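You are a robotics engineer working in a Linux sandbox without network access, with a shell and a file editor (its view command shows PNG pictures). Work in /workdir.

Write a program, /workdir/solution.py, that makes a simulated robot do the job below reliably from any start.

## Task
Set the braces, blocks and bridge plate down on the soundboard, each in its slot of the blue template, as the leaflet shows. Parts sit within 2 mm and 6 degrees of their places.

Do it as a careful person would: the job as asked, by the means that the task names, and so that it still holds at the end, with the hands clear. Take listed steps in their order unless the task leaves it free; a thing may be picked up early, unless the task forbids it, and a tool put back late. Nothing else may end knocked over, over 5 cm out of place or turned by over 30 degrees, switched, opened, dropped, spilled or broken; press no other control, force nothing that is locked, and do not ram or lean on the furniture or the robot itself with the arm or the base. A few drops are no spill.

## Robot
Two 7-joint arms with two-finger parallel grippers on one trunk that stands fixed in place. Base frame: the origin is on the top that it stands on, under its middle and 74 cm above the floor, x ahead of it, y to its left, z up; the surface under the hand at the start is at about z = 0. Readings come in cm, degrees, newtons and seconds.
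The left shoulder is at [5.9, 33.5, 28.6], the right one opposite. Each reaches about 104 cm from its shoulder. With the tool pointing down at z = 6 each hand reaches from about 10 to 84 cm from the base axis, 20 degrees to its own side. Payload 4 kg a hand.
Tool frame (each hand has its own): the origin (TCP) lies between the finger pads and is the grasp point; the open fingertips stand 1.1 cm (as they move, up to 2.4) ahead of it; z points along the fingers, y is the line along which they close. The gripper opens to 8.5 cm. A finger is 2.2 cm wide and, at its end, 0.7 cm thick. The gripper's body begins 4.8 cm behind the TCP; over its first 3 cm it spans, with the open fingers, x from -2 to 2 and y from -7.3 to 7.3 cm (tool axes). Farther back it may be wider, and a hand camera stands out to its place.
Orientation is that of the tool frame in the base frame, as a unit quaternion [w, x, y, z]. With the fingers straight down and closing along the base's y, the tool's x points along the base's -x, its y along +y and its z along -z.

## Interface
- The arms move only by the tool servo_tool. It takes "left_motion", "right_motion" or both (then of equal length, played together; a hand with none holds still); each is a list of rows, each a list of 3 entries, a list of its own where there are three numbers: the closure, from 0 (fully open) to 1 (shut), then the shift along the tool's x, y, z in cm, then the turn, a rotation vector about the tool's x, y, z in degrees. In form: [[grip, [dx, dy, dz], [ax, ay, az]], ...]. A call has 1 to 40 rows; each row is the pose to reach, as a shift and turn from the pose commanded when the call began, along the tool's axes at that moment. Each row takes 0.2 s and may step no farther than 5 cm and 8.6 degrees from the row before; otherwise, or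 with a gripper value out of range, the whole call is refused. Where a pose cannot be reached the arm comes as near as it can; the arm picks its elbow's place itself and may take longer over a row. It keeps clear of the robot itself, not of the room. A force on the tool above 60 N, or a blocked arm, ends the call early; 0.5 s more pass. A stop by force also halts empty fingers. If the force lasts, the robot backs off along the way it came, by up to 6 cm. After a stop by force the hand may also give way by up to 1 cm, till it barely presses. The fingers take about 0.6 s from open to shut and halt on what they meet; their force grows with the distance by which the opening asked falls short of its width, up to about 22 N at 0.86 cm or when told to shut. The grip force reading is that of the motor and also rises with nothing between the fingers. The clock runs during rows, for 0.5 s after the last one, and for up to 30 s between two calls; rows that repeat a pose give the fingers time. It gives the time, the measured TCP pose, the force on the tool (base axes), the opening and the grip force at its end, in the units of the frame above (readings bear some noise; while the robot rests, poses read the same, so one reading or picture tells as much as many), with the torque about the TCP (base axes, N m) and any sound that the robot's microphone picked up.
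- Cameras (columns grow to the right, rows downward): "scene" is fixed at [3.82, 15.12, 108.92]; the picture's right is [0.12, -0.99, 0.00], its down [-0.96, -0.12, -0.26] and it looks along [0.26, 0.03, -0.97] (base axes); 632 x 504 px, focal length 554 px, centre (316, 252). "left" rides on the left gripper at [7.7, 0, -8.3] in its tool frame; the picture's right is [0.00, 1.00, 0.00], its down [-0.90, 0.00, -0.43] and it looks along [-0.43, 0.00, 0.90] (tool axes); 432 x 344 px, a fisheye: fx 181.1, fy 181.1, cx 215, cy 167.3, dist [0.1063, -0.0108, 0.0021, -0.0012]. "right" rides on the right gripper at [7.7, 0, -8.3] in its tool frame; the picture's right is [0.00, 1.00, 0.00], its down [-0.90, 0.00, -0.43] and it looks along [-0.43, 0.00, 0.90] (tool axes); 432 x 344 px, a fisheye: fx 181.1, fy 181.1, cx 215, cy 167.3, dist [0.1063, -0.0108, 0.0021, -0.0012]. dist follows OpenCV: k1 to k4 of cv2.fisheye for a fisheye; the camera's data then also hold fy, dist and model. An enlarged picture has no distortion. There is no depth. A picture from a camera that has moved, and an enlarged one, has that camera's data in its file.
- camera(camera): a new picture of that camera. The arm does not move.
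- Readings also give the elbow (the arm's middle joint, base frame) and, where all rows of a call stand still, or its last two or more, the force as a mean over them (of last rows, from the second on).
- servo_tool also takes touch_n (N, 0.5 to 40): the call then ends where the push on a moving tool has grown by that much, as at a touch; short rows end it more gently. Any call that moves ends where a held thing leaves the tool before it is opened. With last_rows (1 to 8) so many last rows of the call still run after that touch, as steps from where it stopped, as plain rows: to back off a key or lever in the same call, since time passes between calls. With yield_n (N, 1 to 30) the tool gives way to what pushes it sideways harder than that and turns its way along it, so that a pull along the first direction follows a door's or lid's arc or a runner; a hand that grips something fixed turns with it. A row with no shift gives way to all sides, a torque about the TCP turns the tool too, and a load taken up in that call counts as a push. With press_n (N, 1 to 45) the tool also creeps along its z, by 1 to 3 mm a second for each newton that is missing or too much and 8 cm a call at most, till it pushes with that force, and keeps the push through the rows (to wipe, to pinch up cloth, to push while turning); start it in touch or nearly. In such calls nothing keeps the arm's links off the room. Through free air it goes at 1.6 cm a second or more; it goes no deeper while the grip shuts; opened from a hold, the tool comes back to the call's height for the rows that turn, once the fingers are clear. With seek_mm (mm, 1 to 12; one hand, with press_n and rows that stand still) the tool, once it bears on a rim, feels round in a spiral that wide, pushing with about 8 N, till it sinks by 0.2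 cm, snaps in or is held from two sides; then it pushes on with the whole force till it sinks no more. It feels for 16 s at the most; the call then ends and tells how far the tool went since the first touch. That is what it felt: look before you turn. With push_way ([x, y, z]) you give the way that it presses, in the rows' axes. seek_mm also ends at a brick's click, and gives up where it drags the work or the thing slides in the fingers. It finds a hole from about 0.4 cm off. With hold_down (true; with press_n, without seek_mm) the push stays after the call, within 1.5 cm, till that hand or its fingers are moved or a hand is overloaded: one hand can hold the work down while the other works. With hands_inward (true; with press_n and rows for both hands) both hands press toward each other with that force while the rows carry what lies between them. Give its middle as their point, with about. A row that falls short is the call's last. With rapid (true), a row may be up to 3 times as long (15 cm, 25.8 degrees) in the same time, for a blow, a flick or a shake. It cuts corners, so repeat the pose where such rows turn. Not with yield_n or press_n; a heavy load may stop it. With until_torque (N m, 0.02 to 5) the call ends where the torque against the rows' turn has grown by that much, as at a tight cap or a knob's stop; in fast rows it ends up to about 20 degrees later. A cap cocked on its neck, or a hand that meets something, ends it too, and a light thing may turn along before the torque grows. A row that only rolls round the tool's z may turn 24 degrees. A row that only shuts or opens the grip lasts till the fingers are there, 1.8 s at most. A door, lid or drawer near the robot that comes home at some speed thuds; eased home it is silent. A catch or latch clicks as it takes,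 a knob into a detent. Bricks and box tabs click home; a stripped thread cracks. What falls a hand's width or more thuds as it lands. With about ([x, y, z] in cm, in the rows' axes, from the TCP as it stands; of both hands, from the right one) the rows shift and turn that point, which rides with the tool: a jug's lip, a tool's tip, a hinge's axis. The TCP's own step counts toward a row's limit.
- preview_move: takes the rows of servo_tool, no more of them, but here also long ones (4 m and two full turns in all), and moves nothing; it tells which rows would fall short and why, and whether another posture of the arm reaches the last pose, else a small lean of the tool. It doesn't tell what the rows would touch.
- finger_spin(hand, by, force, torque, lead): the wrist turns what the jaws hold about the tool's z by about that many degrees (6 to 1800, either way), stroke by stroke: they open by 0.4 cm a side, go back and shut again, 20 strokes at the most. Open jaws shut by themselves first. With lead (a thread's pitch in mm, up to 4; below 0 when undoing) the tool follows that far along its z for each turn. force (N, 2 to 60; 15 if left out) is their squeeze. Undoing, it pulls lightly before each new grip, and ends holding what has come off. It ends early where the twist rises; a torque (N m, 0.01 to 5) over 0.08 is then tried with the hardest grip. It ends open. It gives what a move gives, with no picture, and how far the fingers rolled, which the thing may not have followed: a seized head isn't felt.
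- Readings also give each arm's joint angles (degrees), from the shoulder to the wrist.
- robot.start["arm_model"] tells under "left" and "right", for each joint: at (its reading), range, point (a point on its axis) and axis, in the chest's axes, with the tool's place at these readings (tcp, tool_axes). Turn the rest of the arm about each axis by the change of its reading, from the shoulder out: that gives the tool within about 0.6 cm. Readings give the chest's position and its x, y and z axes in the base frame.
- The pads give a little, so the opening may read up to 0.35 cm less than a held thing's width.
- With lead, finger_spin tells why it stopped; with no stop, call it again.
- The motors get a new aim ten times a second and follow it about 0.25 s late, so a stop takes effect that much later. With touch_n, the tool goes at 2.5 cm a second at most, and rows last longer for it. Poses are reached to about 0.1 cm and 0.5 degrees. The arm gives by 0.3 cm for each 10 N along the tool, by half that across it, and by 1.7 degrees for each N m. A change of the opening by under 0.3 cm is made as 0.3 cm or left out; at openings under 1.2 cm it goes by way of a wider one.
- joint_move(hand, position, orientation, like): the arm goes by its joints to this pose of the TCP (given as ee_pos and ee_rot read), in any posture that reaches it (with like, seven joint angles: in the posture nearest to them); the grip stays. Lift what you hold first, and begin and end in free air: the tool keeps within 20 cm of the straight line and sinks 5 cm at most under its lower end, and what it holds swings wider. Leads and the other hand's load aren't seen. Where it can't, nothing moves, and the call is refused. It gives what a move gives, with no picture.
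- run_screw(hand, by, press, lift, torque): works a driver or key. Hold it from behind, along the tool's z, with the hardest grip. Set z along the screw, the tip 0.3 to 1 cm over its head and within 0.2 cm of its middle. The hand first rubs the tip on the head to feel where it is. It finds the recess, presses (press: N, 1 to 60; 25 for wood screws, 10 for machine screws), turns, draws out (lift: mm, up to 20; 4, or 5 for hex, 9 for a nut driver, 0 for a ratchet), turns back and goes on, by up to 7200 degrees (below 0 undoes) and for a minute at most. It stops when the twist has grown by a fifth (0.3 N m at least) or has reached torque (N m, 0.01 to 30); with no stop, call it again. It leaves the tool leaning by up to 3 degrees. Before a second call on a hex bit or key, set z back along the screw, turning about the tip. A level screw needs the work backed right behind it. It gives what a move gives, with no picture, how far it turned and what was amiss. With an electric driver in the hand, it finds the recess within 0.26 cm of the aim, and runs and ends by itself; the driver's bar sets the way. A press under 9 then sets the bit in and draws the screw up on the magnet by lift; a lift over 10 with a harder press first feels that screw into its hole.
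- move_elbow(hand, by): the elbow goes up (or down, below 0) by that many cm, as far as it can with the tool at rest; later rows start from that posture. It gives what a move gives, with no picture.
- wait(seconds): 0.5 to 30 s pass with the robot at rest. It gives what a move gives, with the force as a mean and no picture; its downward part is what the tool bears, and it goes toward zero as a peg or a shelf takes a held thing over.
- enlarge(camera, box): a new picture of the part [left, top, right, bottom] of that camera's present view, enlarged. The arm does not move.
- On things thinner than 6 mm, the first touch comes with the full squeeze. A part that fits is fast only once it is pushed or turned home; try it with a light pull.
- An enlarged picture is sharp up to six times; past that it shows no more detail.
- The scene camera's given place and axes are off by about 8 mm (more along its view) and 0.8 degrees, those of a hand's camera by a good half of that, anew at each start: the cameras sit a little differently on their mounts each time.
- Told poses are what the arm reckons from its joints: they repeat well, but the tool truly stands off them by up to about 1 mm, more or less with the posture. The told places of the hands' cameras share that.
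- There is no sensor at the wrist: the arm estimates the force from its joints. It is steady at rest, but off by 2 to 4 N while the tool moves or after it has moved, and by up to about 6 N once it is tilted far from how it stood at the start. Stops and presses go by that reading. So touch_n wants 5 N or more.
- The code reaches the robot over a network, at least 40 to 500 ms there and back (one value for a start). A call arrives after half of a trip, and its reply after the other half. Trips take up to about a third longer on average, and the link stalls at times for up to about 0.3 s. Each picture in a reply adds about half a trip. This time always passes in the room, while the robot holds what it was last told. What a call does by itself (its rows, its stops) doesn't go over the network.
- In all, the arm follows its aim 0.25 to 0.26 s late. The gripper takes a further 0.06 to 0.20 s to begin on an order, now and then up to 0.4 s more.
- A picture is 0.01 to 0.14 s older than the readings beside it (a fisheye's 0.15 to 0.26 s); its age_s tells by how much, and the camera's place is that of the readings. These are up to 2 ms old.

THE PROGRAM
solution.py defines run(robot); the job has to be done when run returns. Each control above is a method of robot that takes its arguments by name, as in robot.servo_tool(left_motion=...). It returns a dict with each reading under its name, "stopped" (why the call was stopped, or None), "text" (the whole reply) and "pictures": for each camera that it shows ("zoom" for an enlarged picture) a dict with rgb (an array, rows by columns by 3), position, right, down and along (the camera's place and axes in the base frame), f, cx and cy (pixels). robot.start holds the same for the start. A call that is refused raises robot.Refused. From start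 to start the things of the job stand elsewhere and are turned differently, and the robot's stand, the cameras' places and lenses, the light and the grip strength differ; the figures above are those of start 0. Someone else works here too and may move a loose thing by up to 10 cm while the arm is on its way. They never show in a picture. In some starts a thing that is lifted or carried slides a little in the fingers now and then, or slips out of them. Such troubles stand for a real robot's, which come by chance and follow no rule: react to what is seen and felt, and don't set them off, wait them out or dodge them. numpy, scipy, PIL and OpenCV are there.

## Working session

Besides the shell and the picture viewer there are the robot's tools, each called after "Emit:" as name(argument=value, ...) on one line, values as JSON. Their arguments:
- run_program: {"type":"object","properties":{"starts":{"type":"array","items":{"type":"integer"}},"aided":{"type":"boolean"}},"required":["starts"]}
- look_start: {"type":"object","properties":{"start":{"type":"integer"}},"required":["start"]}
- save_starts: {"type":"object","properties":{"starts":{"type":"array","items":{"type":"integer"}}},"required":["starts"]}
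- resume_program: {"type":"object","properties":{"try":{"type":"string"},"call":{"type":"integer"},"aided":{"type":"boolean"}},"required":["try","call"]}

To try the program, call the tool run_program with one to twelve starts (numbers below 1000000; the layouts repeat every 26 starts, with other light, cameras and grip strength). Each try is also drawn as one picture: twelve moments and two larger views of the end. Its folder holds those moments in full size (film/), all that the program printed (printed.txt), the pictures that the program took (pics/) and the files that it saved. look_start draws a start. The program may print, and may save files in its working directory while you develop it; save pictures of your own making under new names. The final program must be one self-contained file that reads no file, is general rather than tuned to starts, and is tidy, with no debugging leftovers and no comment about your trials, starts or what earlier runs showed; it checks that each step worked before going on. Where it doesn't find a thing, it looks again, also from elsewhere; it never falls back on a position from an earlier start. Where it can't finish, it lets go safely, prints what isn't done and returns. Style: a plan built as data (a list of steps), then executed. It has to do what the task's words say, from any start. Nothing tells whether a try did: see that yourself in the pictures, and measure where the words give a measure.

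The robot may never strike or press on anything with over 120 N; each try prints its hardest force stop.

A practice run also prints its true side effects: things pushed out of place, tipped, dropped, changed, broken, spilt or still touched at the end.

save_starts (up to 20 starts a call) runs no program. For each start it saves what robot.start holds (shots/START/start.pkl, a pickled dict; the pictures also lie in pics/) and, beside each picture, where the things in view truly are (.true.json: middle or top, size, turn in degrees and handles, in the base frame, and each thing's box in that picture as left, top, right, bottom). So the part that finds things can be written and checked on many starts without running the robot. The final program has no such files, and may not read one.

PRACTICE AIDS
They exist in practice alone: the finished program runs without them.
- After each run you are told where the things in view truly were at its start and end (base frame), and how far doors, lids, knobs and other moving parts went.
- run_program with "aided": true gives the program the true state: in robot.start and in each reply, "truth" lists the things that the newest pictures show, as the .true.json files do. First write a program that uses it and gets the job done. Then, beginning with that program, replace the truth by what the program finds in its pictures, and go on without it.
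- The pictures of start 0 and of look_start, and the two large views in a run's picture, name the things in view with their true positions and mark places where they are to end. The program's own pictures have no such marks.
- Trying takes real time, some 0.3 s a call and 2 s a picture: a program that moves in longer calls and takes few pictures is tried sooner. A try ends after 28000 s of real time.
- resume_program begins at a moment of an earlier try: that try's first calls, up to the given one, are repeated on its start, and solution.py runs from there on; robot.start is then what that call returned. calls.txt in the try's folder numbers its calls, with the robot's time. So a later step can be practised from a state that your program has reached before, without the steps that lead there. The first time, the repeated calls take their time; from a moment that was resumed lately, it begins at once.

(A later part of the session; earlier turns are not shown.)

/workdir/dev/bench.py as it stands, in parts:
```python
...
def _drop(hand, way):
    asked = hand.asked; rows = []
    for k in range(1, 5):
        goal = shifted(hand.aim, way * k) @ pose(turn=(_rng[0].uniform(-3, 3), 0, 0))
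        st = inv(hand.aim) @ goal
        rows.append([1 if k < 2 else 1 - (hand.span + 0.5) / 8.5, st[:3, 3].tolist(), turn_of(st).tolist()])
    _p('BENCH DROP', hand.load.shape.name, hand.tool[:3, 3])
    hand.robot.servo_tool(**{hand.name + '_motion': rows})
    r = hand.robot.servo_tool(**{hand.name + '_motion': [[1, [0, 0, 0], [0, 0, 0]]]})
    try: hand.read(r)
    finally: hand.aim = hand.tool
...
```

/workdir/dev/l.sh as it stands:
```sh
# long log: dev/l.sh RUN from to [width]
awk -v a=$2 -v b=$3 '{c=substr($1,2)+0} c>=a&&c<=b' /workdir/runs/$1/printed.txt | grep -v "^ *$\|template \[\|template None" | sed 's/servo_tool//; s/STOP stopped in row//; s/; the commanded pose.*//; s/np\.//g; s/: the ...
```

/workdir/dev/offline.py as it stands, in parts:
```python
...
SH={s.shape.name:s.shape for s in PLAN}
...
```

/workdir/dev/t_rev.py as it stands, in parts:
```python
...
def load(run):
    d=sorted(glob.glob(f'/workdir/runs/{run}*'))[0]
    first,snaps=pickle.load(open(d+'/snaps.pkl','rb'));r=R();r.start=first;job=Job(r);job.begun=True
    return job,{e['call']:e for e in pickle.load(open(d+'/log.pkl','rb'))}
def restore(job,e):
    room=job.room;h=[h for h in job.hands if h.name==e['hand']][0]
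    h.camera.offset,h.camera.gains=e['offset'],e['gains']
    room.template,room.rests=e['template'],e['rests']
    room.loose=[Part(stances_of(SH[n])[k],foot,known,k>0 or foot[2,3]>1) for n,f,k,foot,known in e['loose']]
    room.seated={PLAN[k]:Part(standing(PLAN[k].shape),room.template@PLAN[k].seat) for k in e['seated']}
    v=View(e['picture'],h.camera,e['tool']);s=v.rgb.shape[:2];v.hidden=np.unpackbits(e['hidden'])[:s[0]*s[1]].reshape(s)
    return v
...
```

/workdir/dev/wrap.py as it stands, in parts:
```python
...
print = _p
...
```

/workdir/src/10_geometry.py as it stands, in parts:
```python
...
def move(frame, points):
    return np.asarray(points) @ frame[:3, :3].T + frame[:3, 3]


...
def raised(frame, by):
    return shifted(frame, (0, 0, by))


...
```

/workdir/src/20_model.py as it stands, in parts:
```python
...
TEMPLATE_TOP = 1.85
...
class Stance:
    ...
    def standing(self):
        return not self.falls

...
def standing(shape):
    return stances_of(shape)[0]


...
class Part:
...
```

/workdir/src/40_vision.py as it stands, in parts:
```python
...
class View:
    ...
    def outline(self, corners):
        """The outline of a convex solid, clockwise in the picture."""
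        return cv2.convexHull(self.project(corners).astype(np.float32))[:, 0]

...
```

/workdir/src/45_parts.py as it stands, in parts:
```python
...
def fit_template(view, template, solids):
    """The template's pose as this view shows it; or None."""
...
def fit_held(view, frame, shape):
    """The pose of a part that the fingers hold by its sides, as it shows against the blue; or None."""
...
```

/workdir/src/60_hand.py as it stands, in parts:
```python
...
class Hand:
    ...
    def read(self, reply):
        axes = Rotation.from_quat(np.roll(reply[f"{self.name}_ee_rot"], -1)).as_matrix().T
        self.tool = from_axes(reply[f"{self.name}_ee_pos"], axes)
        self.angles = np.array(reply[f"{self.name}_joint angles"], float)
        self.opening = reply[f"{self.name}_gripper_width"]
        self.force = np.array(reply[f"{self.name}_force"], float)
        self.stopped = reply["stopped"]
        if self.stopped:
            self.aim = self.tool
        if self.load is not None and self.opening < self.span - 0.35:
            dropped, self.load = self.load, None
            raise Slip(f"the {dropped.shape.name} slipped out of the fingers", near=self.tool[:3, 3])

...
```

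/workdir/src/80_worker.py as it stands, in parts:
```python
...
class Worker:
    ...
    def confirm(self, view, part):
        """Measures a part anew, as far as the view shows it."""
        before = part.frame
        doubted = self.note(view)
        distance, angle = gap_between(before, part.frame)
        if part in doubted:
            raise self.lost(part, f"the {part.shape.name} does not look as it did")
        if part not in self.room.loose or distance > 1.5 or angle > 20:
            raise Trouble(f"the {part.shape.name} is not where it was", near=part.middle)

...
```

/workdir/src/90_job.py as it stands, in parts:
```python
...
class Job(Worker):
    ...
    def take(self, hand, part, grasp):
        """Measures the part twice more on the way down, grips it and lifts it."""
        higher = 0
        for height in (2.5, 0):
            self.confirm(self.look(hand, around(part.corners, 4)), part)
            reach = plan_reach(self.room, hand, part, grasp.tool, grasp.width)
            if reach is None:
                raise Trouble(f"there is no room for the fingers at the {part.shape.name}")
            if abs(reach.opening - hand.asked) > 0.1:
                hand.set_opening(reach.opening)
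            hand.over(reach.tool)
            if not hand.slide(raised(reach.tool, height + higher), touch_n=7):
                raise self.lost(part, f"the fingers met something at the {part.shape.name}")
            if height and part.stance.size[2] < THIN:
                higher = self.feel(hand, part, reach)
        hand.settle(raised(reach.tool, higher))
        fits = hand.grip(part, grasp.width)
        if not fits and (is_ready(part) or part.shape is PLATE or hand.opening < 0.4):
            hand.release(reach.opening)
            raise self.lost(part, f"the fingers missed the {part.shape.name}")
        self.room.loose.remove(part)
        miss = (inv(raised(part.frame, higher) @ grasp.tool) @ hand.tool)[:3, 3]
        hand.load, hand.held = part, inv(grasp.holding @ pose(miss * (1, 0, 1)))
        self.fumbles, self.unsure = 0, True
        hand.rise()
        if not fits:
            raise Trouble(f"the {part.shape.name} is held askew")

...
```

Emit:
run_program(starts=[17,19,22,3,7,11], aided=true)

```text
start 17: the program ran to its end; ended at 2034 s after 1154 calls; force stops 0; side effects: none; picture: runs/039_start17/film.png
truly, at the start (base frame, cm): wide cross brace middle [38.2, 37.1, 0.8], turned 1.0 degrees; slim cross brace middle [37.2, 32.7, 0.8], turned -5.0 degrees; transverse bar middle [43.6, 27.2, 0.9], turned -2.0 degrees; long tone bar middle [42.1, 24.1, 0.7], turned 2.0 degrees; short tone bar middle [27.1, 47.0, 0.7], turned -12.0 degrees; short brace middle [5.7, 24.9, 0.7], turned -135.0 degrees; short brace middle [20.6, 39.9, 0.7], turned 70.0 degrees; short brace middle [25.2, 27.1, 0.7], turned 146.0 degrees; short brace middle [55.7, 29.8, 0.7], turned -77.0 degrees; short brace middle [29.5, 22.5, 0.7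], turned 78.0 degrees; short brace middle [27.1, 40.1, 0.7], turned -12.0 degrees; neck block middle [9.8, 42.3, 2.5], turned -94.0 degrees; tail block middle [43.5, 20.0, 2.5], turned 68.0 degrees; bridge plate middle [39.7, 42.3, 1.1], turned -90.0 degrees; leaflet middle [62.5, 3.5, 13.3], turned -92.0 degrees; plate rest middle [39.7, 42.3, 0.4], turned -90.0 degrees
truly, at the end (base frame, cm): wide cross brace middle [34.1, 0.5, 2.2], turned -45.0 degrees; slim cross brace middle [37.3, 0.4, 2.2], turned -135.0 degrees; transverse bar middle [35.7, -12.1, 2.3], turned 0.0 degrees; long tone bar middle [36.2, 8.5, 2.2], turned 11.0 degrees; short tone bar middle [34.4, 11.3, 2.2], turned -168.0 degrees; short brace middle [27.0, 3.5, 2.1], turned 45.0 degrees; short brace middle [44.4, 3.6, 2.1], turned -45.0 degrees; short brace middle [39.9, -9.3, 2.1], turned 90.0 degrees; short brace middle [31.6, -9.3, 2.1], turned -90.0 degrees; short brace middle [29.7, 0.8, 2.1], turned 46.0 degrees; short brace middle [41.7, 0.8, 2.1], turned -45.0 degrees; neck block middle [35.8, -15.3, 4.0], turned -90.0 degrees; tail block middle [35.7, 14.6, 4.0], turned -90.0 degrees; bridge plate middle [35.7, 4.2, 1.7], turned -90.0 degrees

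start 19: the program ran to its end; ended at 3493 s after 2024 calls; force stops 0; side effects: br neck block is still touched; picture: runs/039_start19/film.png
truly, at the start (base frame, cm): wide cross brace middle [36.8, 26.6, 0.8], turned -1.0 degrees; slim cross brace middle [39.4, 22.6, 0.8], turned 3.0 degrees; transverse bar middle [43.9, 19.3, 0.9], turned 0.0 degrees; long tone bar middle [44.3, 15.2, 0.7], turned -2.0 degrees; short tone bar middle [27.7, 35.7, 0.7], turned -26.0 degrees; short brace middle [21.8, 22.6, 0.7], turned -57.0 degrees; short brace middle [26.6, 17.6, 0.7], turned -17.0 degrees; short brace middle [53.0, 37.3, 0.7], turned -134.0 degrees; short brace middle [40.2, 38.2, 0.7], turned -66.0 degrees; short brace middle [17.4, 8.0, 0.7], turned 53.0 degrees; short brace middle [40.1, 8.6, 0.7], turned -167.0 degrees; neck block middle [22.6, 30.2, 2.5], turned 91.0 degrees; tail block middle [15.9, 28.9, 2.5], turned 0.0 degrees; bridge plate middle [43.0, 32.3, 1.1], turned -78.0 degrees; plate rest middle [43.0, 32.3, 0.4], turned -78.0 degrees; leaflet middle [63.1, -1.6, 13.3], turned -90.0 degrees
truly, at the end (base frame, cm): wide cross brace middle [34.1, -9.6, 2.2], turned -45.0 degrees; slim cross brace middle [37.3, -9.6, 2.2], turned -135.0 degrees; transverse bar middle [35.7, -22.1, 2.3], turned -180.0 degrees; long tone bar middle [36.2, -1.5, 2.2], turned 11.0 degrees; short tone bar middle [34.4, 1.3, 2.2], turned -168.0 degrees; short brace middle [44.4, -6.5, 2.1], turned -45.0 degrees; short brace middle [41.7, -9.2, 2.1], turned -45.0 degrees; short brace middle [31.6, -19.3, 2.1], turned -90.0 degrees; short brace middle [39.9, -19.3, 2.1], turned -90.0 degrees; short brace middle [29.7, -9.2, 2.1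], turned -135.0 degrees; short brace middle [27.0, -6.5, 2.1], turned -135.0 degrees; neck block middle [35.6, -25.3, 4.0], turned -91.0 degrees; tail block middle [35.7, 4.6, 4.0], turned -90.0 degrees; bridge plate middle [35.8, -5.7, 1.7], turned -90.0 degrees; cream coil middle [29.6, -37.4, 0.7], turned -88.0 degrees; bar magnet middle [37.4, -41.4, 1.8], turned -90.0 degrees

start 22: the program ran to its end; ended at 1630 s after 996 calls; force stops 0; side effects: none; picture: runs/039_start22/film.png
truly, at the start (base frame, cm): wide cross brace middle [31.6, 26.0, 0.8], turned 0.0 degrees; slim cross brace middle [33.8, 9.4, 0.8], turned -179.0 degrees; transverse bar middle [33.7, 22.2, 0.9], turned -2.0 degrees; long tone bar middle [46.5, 17.8, 0.7], turned 9.0 degrees; short tone bar middle [23.4, 18.2, 0.7], turned -13.0 degrees; short brace middle [30.6, 30.2, 0.7], turned 166.0 degrees; short brace middle [17.4, 4.5, 0.7], turned -178.0 degrees; short brace middle [40.9, 36.1, 0.7], turned 112.0 degrees; short brace middle [31.1, 34.3, 0.7], turned -33.0 degrees; short brace middle [16.3, 22.7, 0.7], turned 57.0 degrees; short brace middle [41.6, 12.5, 0.7], turned -10.0 degrees; neck block middle [47.0, 37.6, 2.5], turned 167.0 degrees; tail block middle [17.0, 39.9, 2.5], turned -1.0 degrees; bridge plate middle [47.9, 30.7, 1.1], turned -97.0 degrees; leaflet middle [64.7, 2.7, 13.3], turned -90.0 degrees
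truly, at the end (base frame, cm): wide cross brace middle [34.1, -9.6, 2.2], turned -45.0 degrees; slim cross brace middle [37.3, -9.6, 2.2], turned -135.0 degrees; transverse bar middle [35.7, -22.1, 2.3], turned 0.0 degrees; long tone bar middle [36.2, -1.5, 2.2], turned 11.0 degrees; short tone bar middle [34.4, 1.3, 2.2], turned 11.0 degrees; short brace middle [27.1, -6.5, 2.1], turned 45.0 degrees; short brace middle [39.9, -19.2, 2.1], turned -90.0 degrees; short brace middle [44.4, -6.5, 2.1], turned 135.0 degrees; short brace middle [41.7, -9.2, 2.1], turned -45.0 degrees; short brace middle [31.6, -19.2, 2.1], turned 91.0 degrees; short brace middle [29.8, -9.2, 2.1], turned 45.0 degrees; neck block middle [35.7, -25.3, 4.0], turned 90.0 degrees; tail block middle [35.7, 4.6, 4.0], turned 91.0 degrees; bridge plate middle [35.7, -5.8, 1.7], turned -90.0 degrees

start 3: the program ran to its end; ended at 805 s after 553 calls; force stops 0; side effects: none; picture: runs/039_start3/film.png
truly, at the start (base frame, cm): wide cross brace middle [35.2, 26.4, 0.8], turned 4.0 degrees; slim cross brace middle [39.7, 23.1, 0.8], turned 0.0 degrees; transverse bar middle [39.5, 17.9, 0.9], turned 0.0 degrees; long tone bar middle [37.3, 12.2, 0.7], turned 17.0 degrees; short tone bar middle [16.6, 39.5, 0.7], turned -30.0 degrees; short brace middle [23.9, 31.8, 0.7], turned -123.0 degrees; short brace middle [56.8, 32.3, 0.7], turned 150.0 degrees; short brace middle [18.2, 11.6, 0.7], turned 155.0 degrees; short brace middle [50.7, 7.7, 0.7], turned 148.0 degrees; short brace middle [33.0, 40.5, 0.7], turned -37.0 degrees; short brace middle [56.2, 36.7, 0.7], turned -104.0 degrees; neck block middle [11.2, 1.7, 2.5], turned 87.0 degrees; tail block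 middle [5.3, 20.6, 2.5], turned 105.0 degrees; bridge plate middle [40.3, 32.7, 1.1], turned -94.0 degrees; plate rest middle [40.3, 32.7, 0.4], turned -94.0 degrees; leaflet middle [64.1, 2.3, 13.3], turned -90.0 degrees
truly, at the end (base frame, cm): wide cross brace middle [35.2, 26.4, 0.8], turned 4.0 degrees; slim cross brace middle [39.7, 23.1, 0.8], turned 0.0 degrees; transverse bar middle [39.5, 17.9, 0.9], turned 0.0 degrees; long tone bar middle [37.3, 12.2, 0.7], turned 17.0 degrees; short tone bar middle [16.6, 39.5, 0.7], turned -30.0 degrees; short brace middle [39.8, -19.2, 2.1], turned -90.0 degrees; short brace middle [31.6, -19.2, 2.1], turned 90.0 degrees; short brace middle [29.8, -9.2, 2.1], turned 45.0 degrees; short brace middle [44.4, -6.5, 2.1], turned -45.0 degrees; short brace middle [37.6, 30.5, 0.7], turned 159.0 degrees; short brace middle [41.7, -9.2, 2.1], turned -45.0 degrees; neck block middle [11.2, 1.7, 2.5], turned 87.0 degrees; tail block middle [5.3, 20.6, 2.5], turned 105.0 degrees; bridge plate middle [35.7, -5.8, 1.7], turned -90.0 degrees

start 7: the program ran to its end; ended at 2444 s after 1510 calls; force stops 0; side effects: none; picture: runs/039_start7/film.png
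truly, at the start (base frame, cm): wide cross brace middle [40.6, 26.2, 0.8], turned 3.0 degrees; slim cross brace middle [41.5, 22.2, 0.8], turned -2.0 degrees; transverse bar middle [42.9, 19.1, 0.9], turned 1.0 degrees; long tone bar middle [46.9, 38.4, 0.7], turned -13.0 degrees; short tone bar middle [31.9, 40.0, 0.7], turned 13.0 degrees; short brace middle [51.1, 16.0, 0.7], turned -13.0 degrees; short brace middle [10.5, 4.1, 0.7], turned 48.0 degrees; short brace middle [38.8, 12.3, 0.7], turned -120.0 degrees; short brace middle [29.9, 17.4, 0.7], turned 143.0 degrees; short brace middle [22.4, 36.9, 0.7], turned -48.0 degrees; short brace middle [19.9, 31.9, 0.7], turned -174.0 degrees; neck block middle [21.3, 23.9, 2.5], turned 63.0 degrees; tail block middle [31.0, 31.9, 2.5], turned 54.0 degrees; bridge plate middle [43.2, 32.6, 1.1], turned -84.0 degrees; leaflet middle [64.7, 1.4, 13.3], turned -89.0 degrees; plate rest middle [43.2, 32.6, 0.4], turned -84.0 degrees
truly, at the end (base frame, cm): wide cross brace middle [34.1, -9.6, 2.2], turned -45.0 degrees; slim cross brace middle [37.3, -9.6, 2.2], turned -135.0 degrees; transverse bar middle [35.7, -22.1, 2.3], turned 0.0 degrees; long tone bar middle [36.2, -1.5, 2.2], turned -168.0 degrees; short tone bar middle [34.4, 1.3, 2.2], turned 11.0 degrees; short brace middle [27.0, -6.4, 2.1], turned -135.0 degrees; short brace middle [29.8, -9.2, 2.1], turned -135.0 degrees; short brace middle [39.9, -19.3, 2.1], turned -90.0 degrees; short brace middle [31.6, -19.3, 2.1], turned 90.0 degrees; short brace middle [44.4, -6.5, 2.1], turned -45.0 degrees; short brace middle [41.7, -9.2, 2.1], turned 135.0 degrees; neck block middle [35.8, -25.3, 4.0], turned -90.0 degrees; tail block middle [35.7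, 4.6, 4.0], turned 90.0 degrees; bridge plate middle [35.7, -5.8, 1.7], turned -90.0 degrees

start 11: the program ran to its end; ended at 1839 s after 1136 calls; force stops 0; side effects: none; picture: runs/039_start11/film.png
truly, at the start (base frame, cm): wide cross brace middle [45.8, 27.3, 0.8], turned 177.0 degrees; slim cross brace middle [39.2, 23.5, 0.8], turned -1.0 degrees; transverse bar middle [43.4, 20.5, 0.9], turned -2.0 degrees; long tone bar middle [46.4, 14.9, 0.7], turned -10.0 degrees; short tone bar middle [45.2, 36.9, 0.7], turned 3.0 degrees; short brace middle [23.0, 24.9, 0.7], turned -10.0 degrees; short brace middle [30.0, 29.2, 0.7], turned 19.0 degrees; short brace middle [31.9, 10.3, 0.7], turned 174.0 degrees; short brace middle [52.2, 33.7, 0.7], turned -23.0 degrees; short brace middle [32.2, 33.1, 0.7], turned -45.0 degrees; short brace middle [17.7, 34.4, 0.7], turned -169.0 degrees; neck block middle [24.1, 35.6, 2.5], turned 0.0 degrees; tail block middle [31.6, 16.2, 2.5], turned -34.0 degrees; bridge plate middle [42.6, 32.5, 1.1], turned -84.0 degrees; leaflet middle [64.1, 2.3, 13.3], turned -90.0 degrees
truly, at the end (base frame, cm): wide cross brace middle [34.1, -9.6, 2.2], turned -45.0 degrees; slim cross brace middle [37.3, -9.6, 2.2], turned -135.0 degrees; transverse bar middle [35.7, -22.1, 2.3], turned 0.0 degrees; long tone bar middle [36.2, -1.5, 2.2], turned 11.0 degrees; short tone bar middle [34.4, 1.3, 2.2], turned -169.0 degrees; short brace middle [29.7, -9.2, 2.1], turned -135.0 degrees; short brace middle [31.6, -19.3, 2.1], turned 90.0 degrees; short brace middle [39.8, -19.2, 2.1], turned 90.0 degrees; short brace middle [44.4, -6.5, 2.1], turned -45.0 degrees; short brace middle [41.7,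 -9.2, 2.1], turned -45.0 degrees; short brace middle [27.0, -6.5, 2.1], turned -135.0 degrees; neck block middle [35.7, -25.3, 4.0], turned -89.0 degrees; tail block middle [35.7, 4.6, 4.0], turned -90.0 degrees; bridge plate middle [35.7, -5.8, 1.7], turned -90.0 degrees
```

```bash
cd /workdir; echo == 3; grep -v '^ *$' runs/039_start3/printed.txt | grep -v -E "again" | cut -c1-170 | tail -28; echo == 19; grep -v '^ *$' runs/039_start19/printed.txt | grep -v -E "again" | cut -c1-170 | tail -24
```

```text
== 3
[519 326s] STEP 6 short brace 7
[522 328s]    discovered short brace [37.62 30.55  0.  ] 159.9 0.77
[522 328s]    examined [37.6  30.56] 8 []
[525 330s]    near [37.62 30.55  0.65]
[525 330s] Trouble: the short brace does not look as it did.
[525 330s] STEP 6 short brace 7
[528 331s]    discovered short brace [37.61 30.54  0.  ] 158.3 0.75
[528 331s]    examined [37.62 30.55] 8 []
[531 333s]    near [37.61 30.54  0.65]
[531 333s] Trouble: the short brace does not look as it did.
[531 333s] STEP 6 short brace 7
[534 335s]    discovered short brace [37.63 30.57  0.  ] -20.5 0.75
[534 335s]    examined [37.61 30.54] 8 []
[537 337s]    near [37.63 30.57  0.65]
[537 337s] Trouble: the short brace does not look as it did.
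[537 337s] STEP 6 short brace 7
[540 338s]    discovered short brace [37.65 30.56  0.  ] 158.4 0.74
[540 338s]    examined [37.63 30.57] 8 []
[543 340s]    near [37.65 30.56  0.65]
[543 340s] Trouble: the short brace does not look as it did.
[543 340s] STEP 6 short brace 7
[548 343s]    discovered short brace [37.61 30.51  0.  ] 159.0 0.88
[548 343s]    examined [37.65 30.56] 8 []
[551 345s]    near [37.61 30.51  0.65]
[551 345s] Trouble: the short brace does not look as it did.
[551 345s] STEP 6 short brace 7
[553 346s] Not done: short brace, wide cross brace, slim cross brace, long tone bar, short tone bar, transverse bar, tail block, neck block
[553 346s] end
== 19
  File "solution.py", line 2402, in new
    r = old(*a, **k)
  File "solution.py", line 2171, in insert
    hand.play([hand.aim], press_n=6, seek_mm=2, push_way=(-hand.tool[2, :3]).tolist())
    ~~~~~~~~~^^^^^^^^^^^^^^^^^^^^^^^^^^^^^^^^^^^^^^^^^^^^^^^^^^^^^^^^^^^^^^^^^^^^^^^^^
  File "solution.py", line 1286, in play
    reply = self.robot.servo_tool(**{f"{self.name}_motion": rows}, **options)
  File "solution.py", line 2424, in f
    self.last = out = getattr(self.r, n)(**k)
                      ~~~~~~~~~~~~~~~~~~^^^^^
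    return self._answer()
           ~~~~~~~~~~~~^^
    nap()
    ~~~^^
       ~~~~~~~~~~~~~^^^^^^^^^^^^^^^^^^^^
  File "solution.py", line 2485, in _alarm
    def _alarm(*a): raise KeyboardInterrupt('WATCHDOG')
                    ^^^^^^^^^^^^^^^^^^^^^^^^^^^^^^^^^^^
KeyboardInterrupt: WATCHDOG
[2022 1500s] end
```

```bash
cd /workdir; grep -E "BENCH|slipped" runs/039_start3/printed.txt | tail -2; timeout 200 python3 dev/t_rev.py 039_start3 37.6,30.5 525 531 551; for s in 19 7; do echo == $s; grep -E "Trouble|BENCH" runs/039_start$s/printed.txt | sed -E 's/^\[([0-9]+) [0-9]+s\] (Trouble: )?(the )?/\1 /; s/ out of the fingers//; s/ cross brace//; s/does not look as it did/LOOK/; s/is not where it was/MOVED/; s/there is no room for the fingers at the/NOROOM/; s/BENCH DROP/DROP/; s/short brace/sb/' | grep -v slipped | cut -c1-48 | tr '\n' '|'; echo; done
```

```text
[299 196s] BENCH DROP short brace [37.08 30.12 11.03]
[301 197s] Trouble: the short brace slipped out of the fingers.
525 short brace/0 [37.62 30.55  0.  ] 160 -> short brace/0 [37.62 30.55  0.  ] 160 DOUBT ['-1.88 -1.88 shown 1.03'] true [37.6, 30.5, 0.7] 159.0 180
531 short brace/0 [37.61 30.54  0.  ] 158 -> short brace/0 [37.61 30.54  0.  ] 158 DOUBT ['-1.85 -1.85 shown 1.04'] true [37.6, 30.5, 0.7] 159.0 180
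551 short brace/0 [37.61 30.51  0.  ] 159 -> short brace/0 [37.61 30.51  0.  ] 159 DOUBT ['-1.87 -1.87 shown 1.03'] true [37.6, 30.5, 0.7] 159.0 180
== 19
64 DROP bridge plate [42.72 32.32  9.55]|140 DROP sb [ 36.83 -16.22  10.32]|173 NOROOM sb.|224 sb MOVED.|231 sb MOVED.|238 NOROOM sb.|305 NOROOM sb.|310 NOROOM sb.|327 fingers missed the sb.|352 DROP sb [ 24.24 -10.31  10.07]|374 sb MOVED.|428 DROP sb [45.86 -5.23 10.53]|487 sb MOVED.|600 DROP sb [17.06 -9.06  9.57]|629 sb MOVED.|723 NOROOM sb.|770 DROP sb [34.84 12.01 10.04]|846 DROP wide [36.57 26.61 10.08]|917 DROP slim [41.51 13.23 10.16]|1076 DROP short tone bar [35.76 14.45 10.03]|1144 DROP transverse bar [46.66  6.21 10.2 ]|1271 tail block does not go into its slot.|1337 DROP neck block [37.87 15.87 11.35]|1357 NOROOM neck block.|1377 neck block is held askew.|1447 left arm was stopped: stopped (left hand): |1576 neck block does not go into its slot.|1601 neck block LOOK.|1620 neck block is held askew.|1643 fingers met something at the neck block.|1668 neck block MOVED.|1672 neck block LOOK.|1713 neck block LOOK.|1752 neck block had to be dragged clear.|1769 neck block LOOK.|1805 neck block LOOK.|1820 neck block LOOK.|1836 neck block LOOK.|1851 neck block had to be dragged clear.|1871 neck block LOOK.|1892 neck block LOOK.|1930 other hand missed the neck block.|1956 neck block MOVED.|
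== 7
127 DROP sb [15.   -3.59 10.93]|195 DROP sb [45.46 -6.17 10.01]|283 sb MOVED.|349 DROP sb [27.79 -9.32 10.01]|426 sb had to be dragged clear.|526 sb does not go into its slot.|589 sb had to be dragged clear.|614 sb had to be dragged clear.|652 DROP sb [53.08 -1.43  9.5 ]|769 wide LOOK.|914 DROP long tone bar [46.7  37.92 10.1 ]|1052 DROP transverse bar [42.84 19.07 10.05]|1171 DROP tail block [30.99 31.9  11.65]|1237 DROP neck block [36.66  4.99 13.11]|1261 short tone bar has come out of its slot.|1264 tail block has come out of its slot.|1282 neck block is held askew.|
```

View /tmp/a.png

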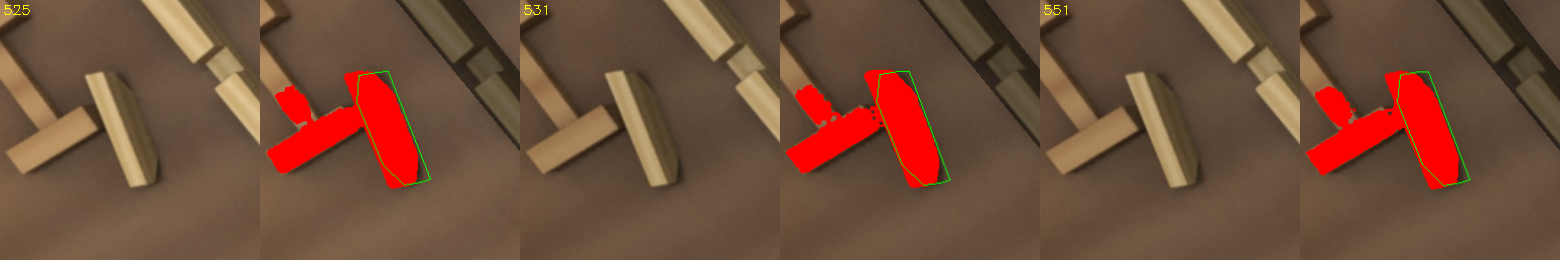

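```bash
cd /workdir; sh dev/l.sh 039_start19 1337 1680 190 | grep -v -E "again|STEP|near|overview|seated|examined" | head -60; timeout 200 python3 dev/t_rev.py 039_start19 36,10 1601 1672 1713 1769 1805 1871
```

```text
[1337 860s] BENCH DROP neck block [37.87 15.87 11.35]
[1339 861s] Trouble: the neck block slipped out of the fingers.
[1351 868s]    discovered neck block FALLEN1 [41.79 11.02  0.  ] -148.2 0.76
[1355 873s] take neck block FALLEN1 [41.79 11.02  0.  ] -148.2 left cost 3.0 lean [0. 0.] x -0.0 open 6.0
[1357 875s] Trouble: there is no room for the fingers at the neck block.
[1361 880s] take neck block FALLEN1 [42.15 10.7   0.  ] -144.5 left cost 3.5 lean [32. -0.] x -1.0 open 5.7
[1376 886s]    grip missed: 5.44 for 5.00
[1377 887s] Trouble: the neck block is held askew.
[1377 888s] set down neck block FALLEN1 [44. 12.  0.] 0.0
[1382 893s]      {'touch_n': 5}  10 (left hand)
[1382 893s] Trouble: the neck block slipped out of the fingers.
[1404 915s] rub left [41.44 14.21  3.33] [0.5  0.87 0.  ]
[1409 922s]      {'touch_n': 5}  5 (left hand)
[1411 924s] stir [42.93 11.96  1.  ] True
[1426 934s] stir [42.93 11.96  1.  ] False
[1447 949s]     joint_move {'hand': 'left'} STOP stopped (left hand): the held thing left the tool
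[1447 949s] Trouble: the left arm was stopped: stopped (left hand): the held thing left the tool
[1512 996s]    discovered neck block FALLEN1 [22.29 32.49  0.  ] -72.5 0.83
[1516 1000s] take neck block FALLEN1 [22.29 32.49  0.  ] -72.5 right cost 0.0 lean [0. 0.] x -0.0 open 6.4
[1529 1007s]    took w=5.00
[1529 1007s] hand over at [37.    6.85 12.83] taker cost 3.0 w 4.6
[1542 1017s] set down neck block [29. 12.  0.] 0.0
[1548 1023s]      {'touch_n': 5}  10 (left hand)
[1552 1025s] take neck block [29. 12.  0.] 0.0 left cost 0.0 lean [-0.  0.] x 0.0 open 4.0
[1565 1030s]    took w=2.60
[1570 1034s]    held [ 1.5 -0.5  0. ] mm [-0.    0.   -0.09] deg
[1573 1035s]      {'touch_n': 5}  3 (left hand)
[1574 1036s]      {'touch_n': 7}  7 (left hand)
[1576 1049s]      {'press_n': 6, 'seek_mm': 2} STOP None
[1576 1049s]    insert False [ 2.   0.7 -4.2] mm [ 0.57  0.23 -0.96] deg dz 4.2 [-2.2 -2.   8.9]
[1576 1049s] Trouble: the neck block does not go into its slot.
[1577 1051s] set down neck block [ 29. -33.   0.] 0.0
[1580 1054s]      {'touch_n': 5}  4 (left hand)
[1599 1064s] take neck block [ 29. -33.   0.] 0.0 right cost 1.2 lean [-12.   0.] x 0.1 open 4.0
[1601 1065s] Trouble: the neck block does not look as it did.
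[1604 1067s]    discovered neck block FALLEN1 [ 29.61 -30.31   0.75] 89.4 0.76
[1607 1073s] take neck block FALLEN1 [ 29.61 -30.31   0.75] 89.4 right cost 0.2 lean [0. 0.] x -0.5 open 6.4
[1619 1079s]    grip missed: 4.60 for 5.00
[1620 1080s] Trouble: the neck block is held askew.
[1620 1081s] set down neck block FALLEN1 [ 29. -45.   0.] 0.0
[1623 1086s]      {'touch_n': 7}  4 (right hand)
[1624 1086s]      {'touch_n': 5}  2 (right hand)
[1635 1095s] take neck block FALLEN1 [ 29. -45.   0.] 0.0 right cost 0.0 lean [0. 0.] x -0.0 open 6.4
[1643 1101s]      {'touch_n': 7}  2 (right hand)
[1643 1101s] Trouble: the fingers met something at the neck block.
[1664 1117s]    discovered neck block FALLEN1 [ 29.7  -44.37   0.  ] -90.4 0.74
[1666 1122s] take neck block FALLEN1 [ 29.7  -44.37   0.  ] -90.4 right cost 0.0 lean [-0.  0.] x 0.0 open 6.4
[1668 1125s] Trouble: the neck block is not where it was.
[1670 1128s] take neck block FALLEN2 [ 29.33 -44.84   0.  ] 178.0 right cost 0.0 lean [0. 0.] x -1.7 open 4.0
[1672 1130s] Trouble: the neck block does not look as it did.
1601 neck block/0 [ 29. -33.   0.] 0 -> neck block/0 [ 29. -33.   0.] 0 DOUBT ['0.15 0.15 shown 1.01'] true [29.5, -30.5, 2.1] 90.0 111
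1672 neck block/2 [ 29.33 -44.84   0.  ] 178 -> neck block/2 [ 29.33 -44.84   0.  ] 178 DOUBT ['0.41 0.41 shown 1.02'] true [29.2, -44.5, 2.5] -91.0 91
1713 neck block/1 [ 29.37 -44.85   0.  ] -92 -> neck block/1 [ 29.37 -44.85   0.  ] -92 DOUBT ['0.45 0.45 shown 1.01'] true [29.2, -44.5, 2.5] -91.0 91
1769 neck block/1 [ 29.84 -44.31   0.  ] -90 -> neck block/1 [ 29.84 -44.31   0.  ] -90 DOUBT ['0.47 0.47 shown 1.01'] true [29.7, -44.1, 2.3] -90.0 90
1805 neck block/0 [ 29.63 -43.86   0.  ] 179 -> neck block/0 [ 29.63 -43.86   0.  ] 179 DOUBT ['0.37 0.37 shown 1.02'] true [29.7, -44.1, 2.3] -90.0 90
1871 neck block/1 [ 30.63 -44.22   0.  ] -90 -> neck block/1 [ 30.63 -44.22   0.  ] -90 DOUBT ['0.46 0.46 shown 1.01'] true [30.5, -43.9, 2.3] -90.0 90
```

View /tmp/a.png

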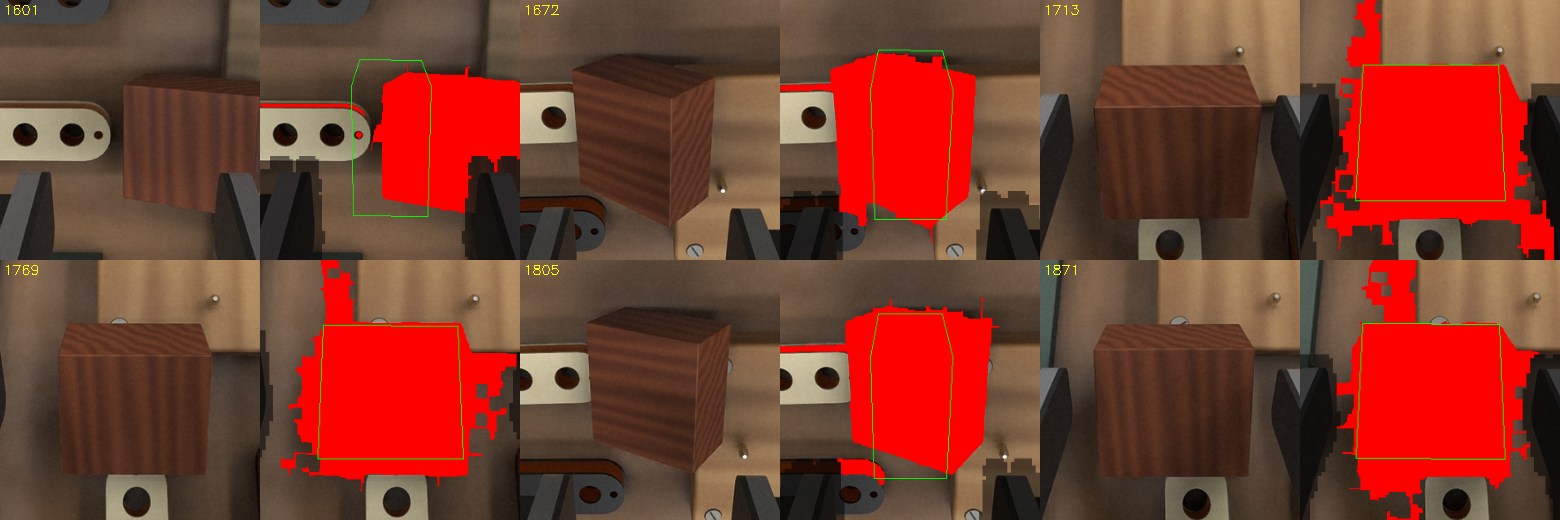

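```bash
cd /workdir; grep -n "bare" src/* dev/wrap.py | cut -c1-150; sh dev/l.sh 039_start19 1990 2024 150 | grep -E "held|take|took|insert|touch"; sh dev/l.sh 039_start19 1255 1335 150 | grep -E "held|take|took|insert|touch";  cat > /tmp/d6.py <<'E'
exec(open('/workdir/dev/t_rev.py').read().split("if __name__")[0])
np.set_printoptions(precision=2)
job,L=load(sys.argv[1]);ims=[]
for c,e in L.items():
    if e['load'] and 'block' in e['load']:
        v=restore(job,e);room=job.room;sh=SH[e['load']];held=Part(standing(sh),e['tool']@e['held'])
        T=fit_template(v,room.template,[p.corners for p in room.parts+[held]]);hi=T[2,3]-TEMPLATE_TOP
        f=fit_held(v,raised(held.frame,hi),sh)
        t=[t for t in e['truth'] if t['name']==sh.name][0]
        print(c,sh.name,'T',T[:3,3],'fit',move(f,(0,0,2.5)),'true',t['centre'],t['tilt'],t['yaw'],t['foot_top_z'],'rel',move(f,(0,0,2.5))-T[:3,3]-(np.array(t['centre'])-(35.74,-11.23,1.85)))
        im=np.ascontiguousarray(e['picture']['rgb'][...,::-1]);cv2.polylines(im,[v.outline(move(f,sh.corners)).round().astype(np.int32)],True,(0,255,0),1);ims.append(cv2.resize(im,(390,390)))
cv2.imwrite('/tmp/a.png',np.hstack(ims[:4]))
E
timeout 100 python3 /tmp/d6.py 039_start19
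```

```text
src/45_parts.py:66:        bare = self.view.spared(1 - self.clear, line) & (np.bincount(stations[inside], minlength=200) == 0)
src/45_parts.py:67:        stretches = np.cumsum(bare)[stations]
src/45_parts.py:134:        """How far to shift a slender part along itself for it to cover most wood, and least of what shows bare."""
src/45_parts.py:155:        """The part, nudged to where it covers most of the patch and least of what shows bare."""
src/50_room.py:64:        self.bare = np.zeros(TABLE_GRID.shape[:2], bool)
src/50_room.py:133:    def bare_spots(self):
src/50_room.py:134:        return TABLE_GRID[::3, ::3][self.bare[::3, ::3]]
src/50_room.py:136:    def is_bare(self, spheres):
src/50_room.py:137:        """Whether the table has been seen bare all round under the spheres."""
src/50_room.py:139:        inner = cv2.erode(self.bare.astype(np.uint8), None, iterations=2, borderValue=0)
src/70_grasp.py:162:    """Yields poses on bare table at which a thing of that size would stand clear, the roomy and near ones first."""
src/70_grasp.py:163:    spots, end = room.bare_spots(), (size[0] / 2, 0, 0)
src/70_grasp.py:167:        if room.is_bare(spheres) and room.gap_to_boxes(spheres) > 0 and room.gap_to_furniture(spheres) > furniture_gap:
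src/80_worker.py:191:        room.bare |= table & view.spared(view.hidden, TABLE_GRID) & ~room.on_board(TABLE_GRID)
src/80_worker.py:247:        ours = BOARD.distance(local(room.template, end)) < 1 or room.is_bare(as_spheres(end))
dev/wrap.py:60:    SNAPS[NCALL[0]] = dict(step=PLAN.index(step), template=room.template, rests=room.rests, bare=room.bare.copy(), able=[h.name for h i
dev/wrap.py:76:    room.template, room.rests, room.bare = sn['template'], sn['rests'], sn['bare']
[1992 1478s]      {'touch_n': 5}  10 (right hand)
[1996 1480s] take neck block [38. 12.  0.] 0.0 right cost 0.0 lean [-0.  0.] x 0.0 open 4.0
[2009 1486s]    took w=2.60
[2013 1489s]    held [ 0.9 -0.4  0. ] mm [-0.   -0.   -0.34] deg
[2019 1491s]      {'touch_n': 5}  4 (right hand)
[2020 1491s]      {'touch_n': 7}  4 (right hand)
[2021 1498s]      {'press_n': 6, 'seek_mm': 2}  1 (right hand): it sank and bears again, or is held from two sides; the com
[1256 805s]    took w=1.40
[1262 809s]    held [ 0.5 -0.3  0. ] mm [-0.    0.   -0.02] deg
[1268 811s]      {'touch_n': 5}  3 (left hand)
[1269 812s]      {'touch_n': 7}  5 (left hand)
[1271 827s]    insert False [ 2.2 -0.5 -2.3] mm [ 0.35  1.54 -0.78] deg dz 3.2 [ 7.4 -5.2  9.9]
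[1275 831s]      {'touch_n': 5}  8 (left hand)
[1288 839s] take tail block [35. 12.  0.] 30.0 left cost 0.0 lean [0. 0.] x -0.0 open 2.8
[1301 843s]    took w=1.40
[1305 845s]    held [ 0.3  0.2 -0. ] mm [-0.   -0.   -0.09] deg
[1311 847s]      {'touch_n': 5}  5 (left hand)
[1311 847s]    insert True [-0.2  0.2  0.3] mm [-0.   -0.11 -0.02] deg dz -0.3 [ 2.8 -1.5  5.4]
[1320 853s] take neck block [22.31 30.43  0.  ] -179.3 left cost 2.2 lean [22. -0.] x -0.2 open 4.0
1262 tail block T [ 35.39 -11.03   1.84] fit [35.68  2.66  6.32] true [35.9, 2.5, 6.0] 1 -90.0 [3.4, 8.5] rel [ 0.12 -0.05  0.33]
1305 tail block T [ 35.54 -11.06   1.93] fit [35.58  2.71  6.47] true [35.6, 2.6, 6.4] 0 -90.0 [3.9, 9.0] rel [ 0.18 -0.06 -0.01]
1570 neck block T [ 35.57 -11.08   1.86] fit [ 34.21 -22.09   6.4 ] true [34.2, -22.1, 5.9] 179 90.0 [3.4, 8.5] rel [ 0.18 -0.14  0.49]
2013 neck block T [ 35.79 -11.21   1.88] fit [ 34.22 -22.07   6.38] true [34.1, -22.0, 6.1] 0 -90.0 [3.5, 8.6] rel [ 0.08 -0.09  0.25]
```

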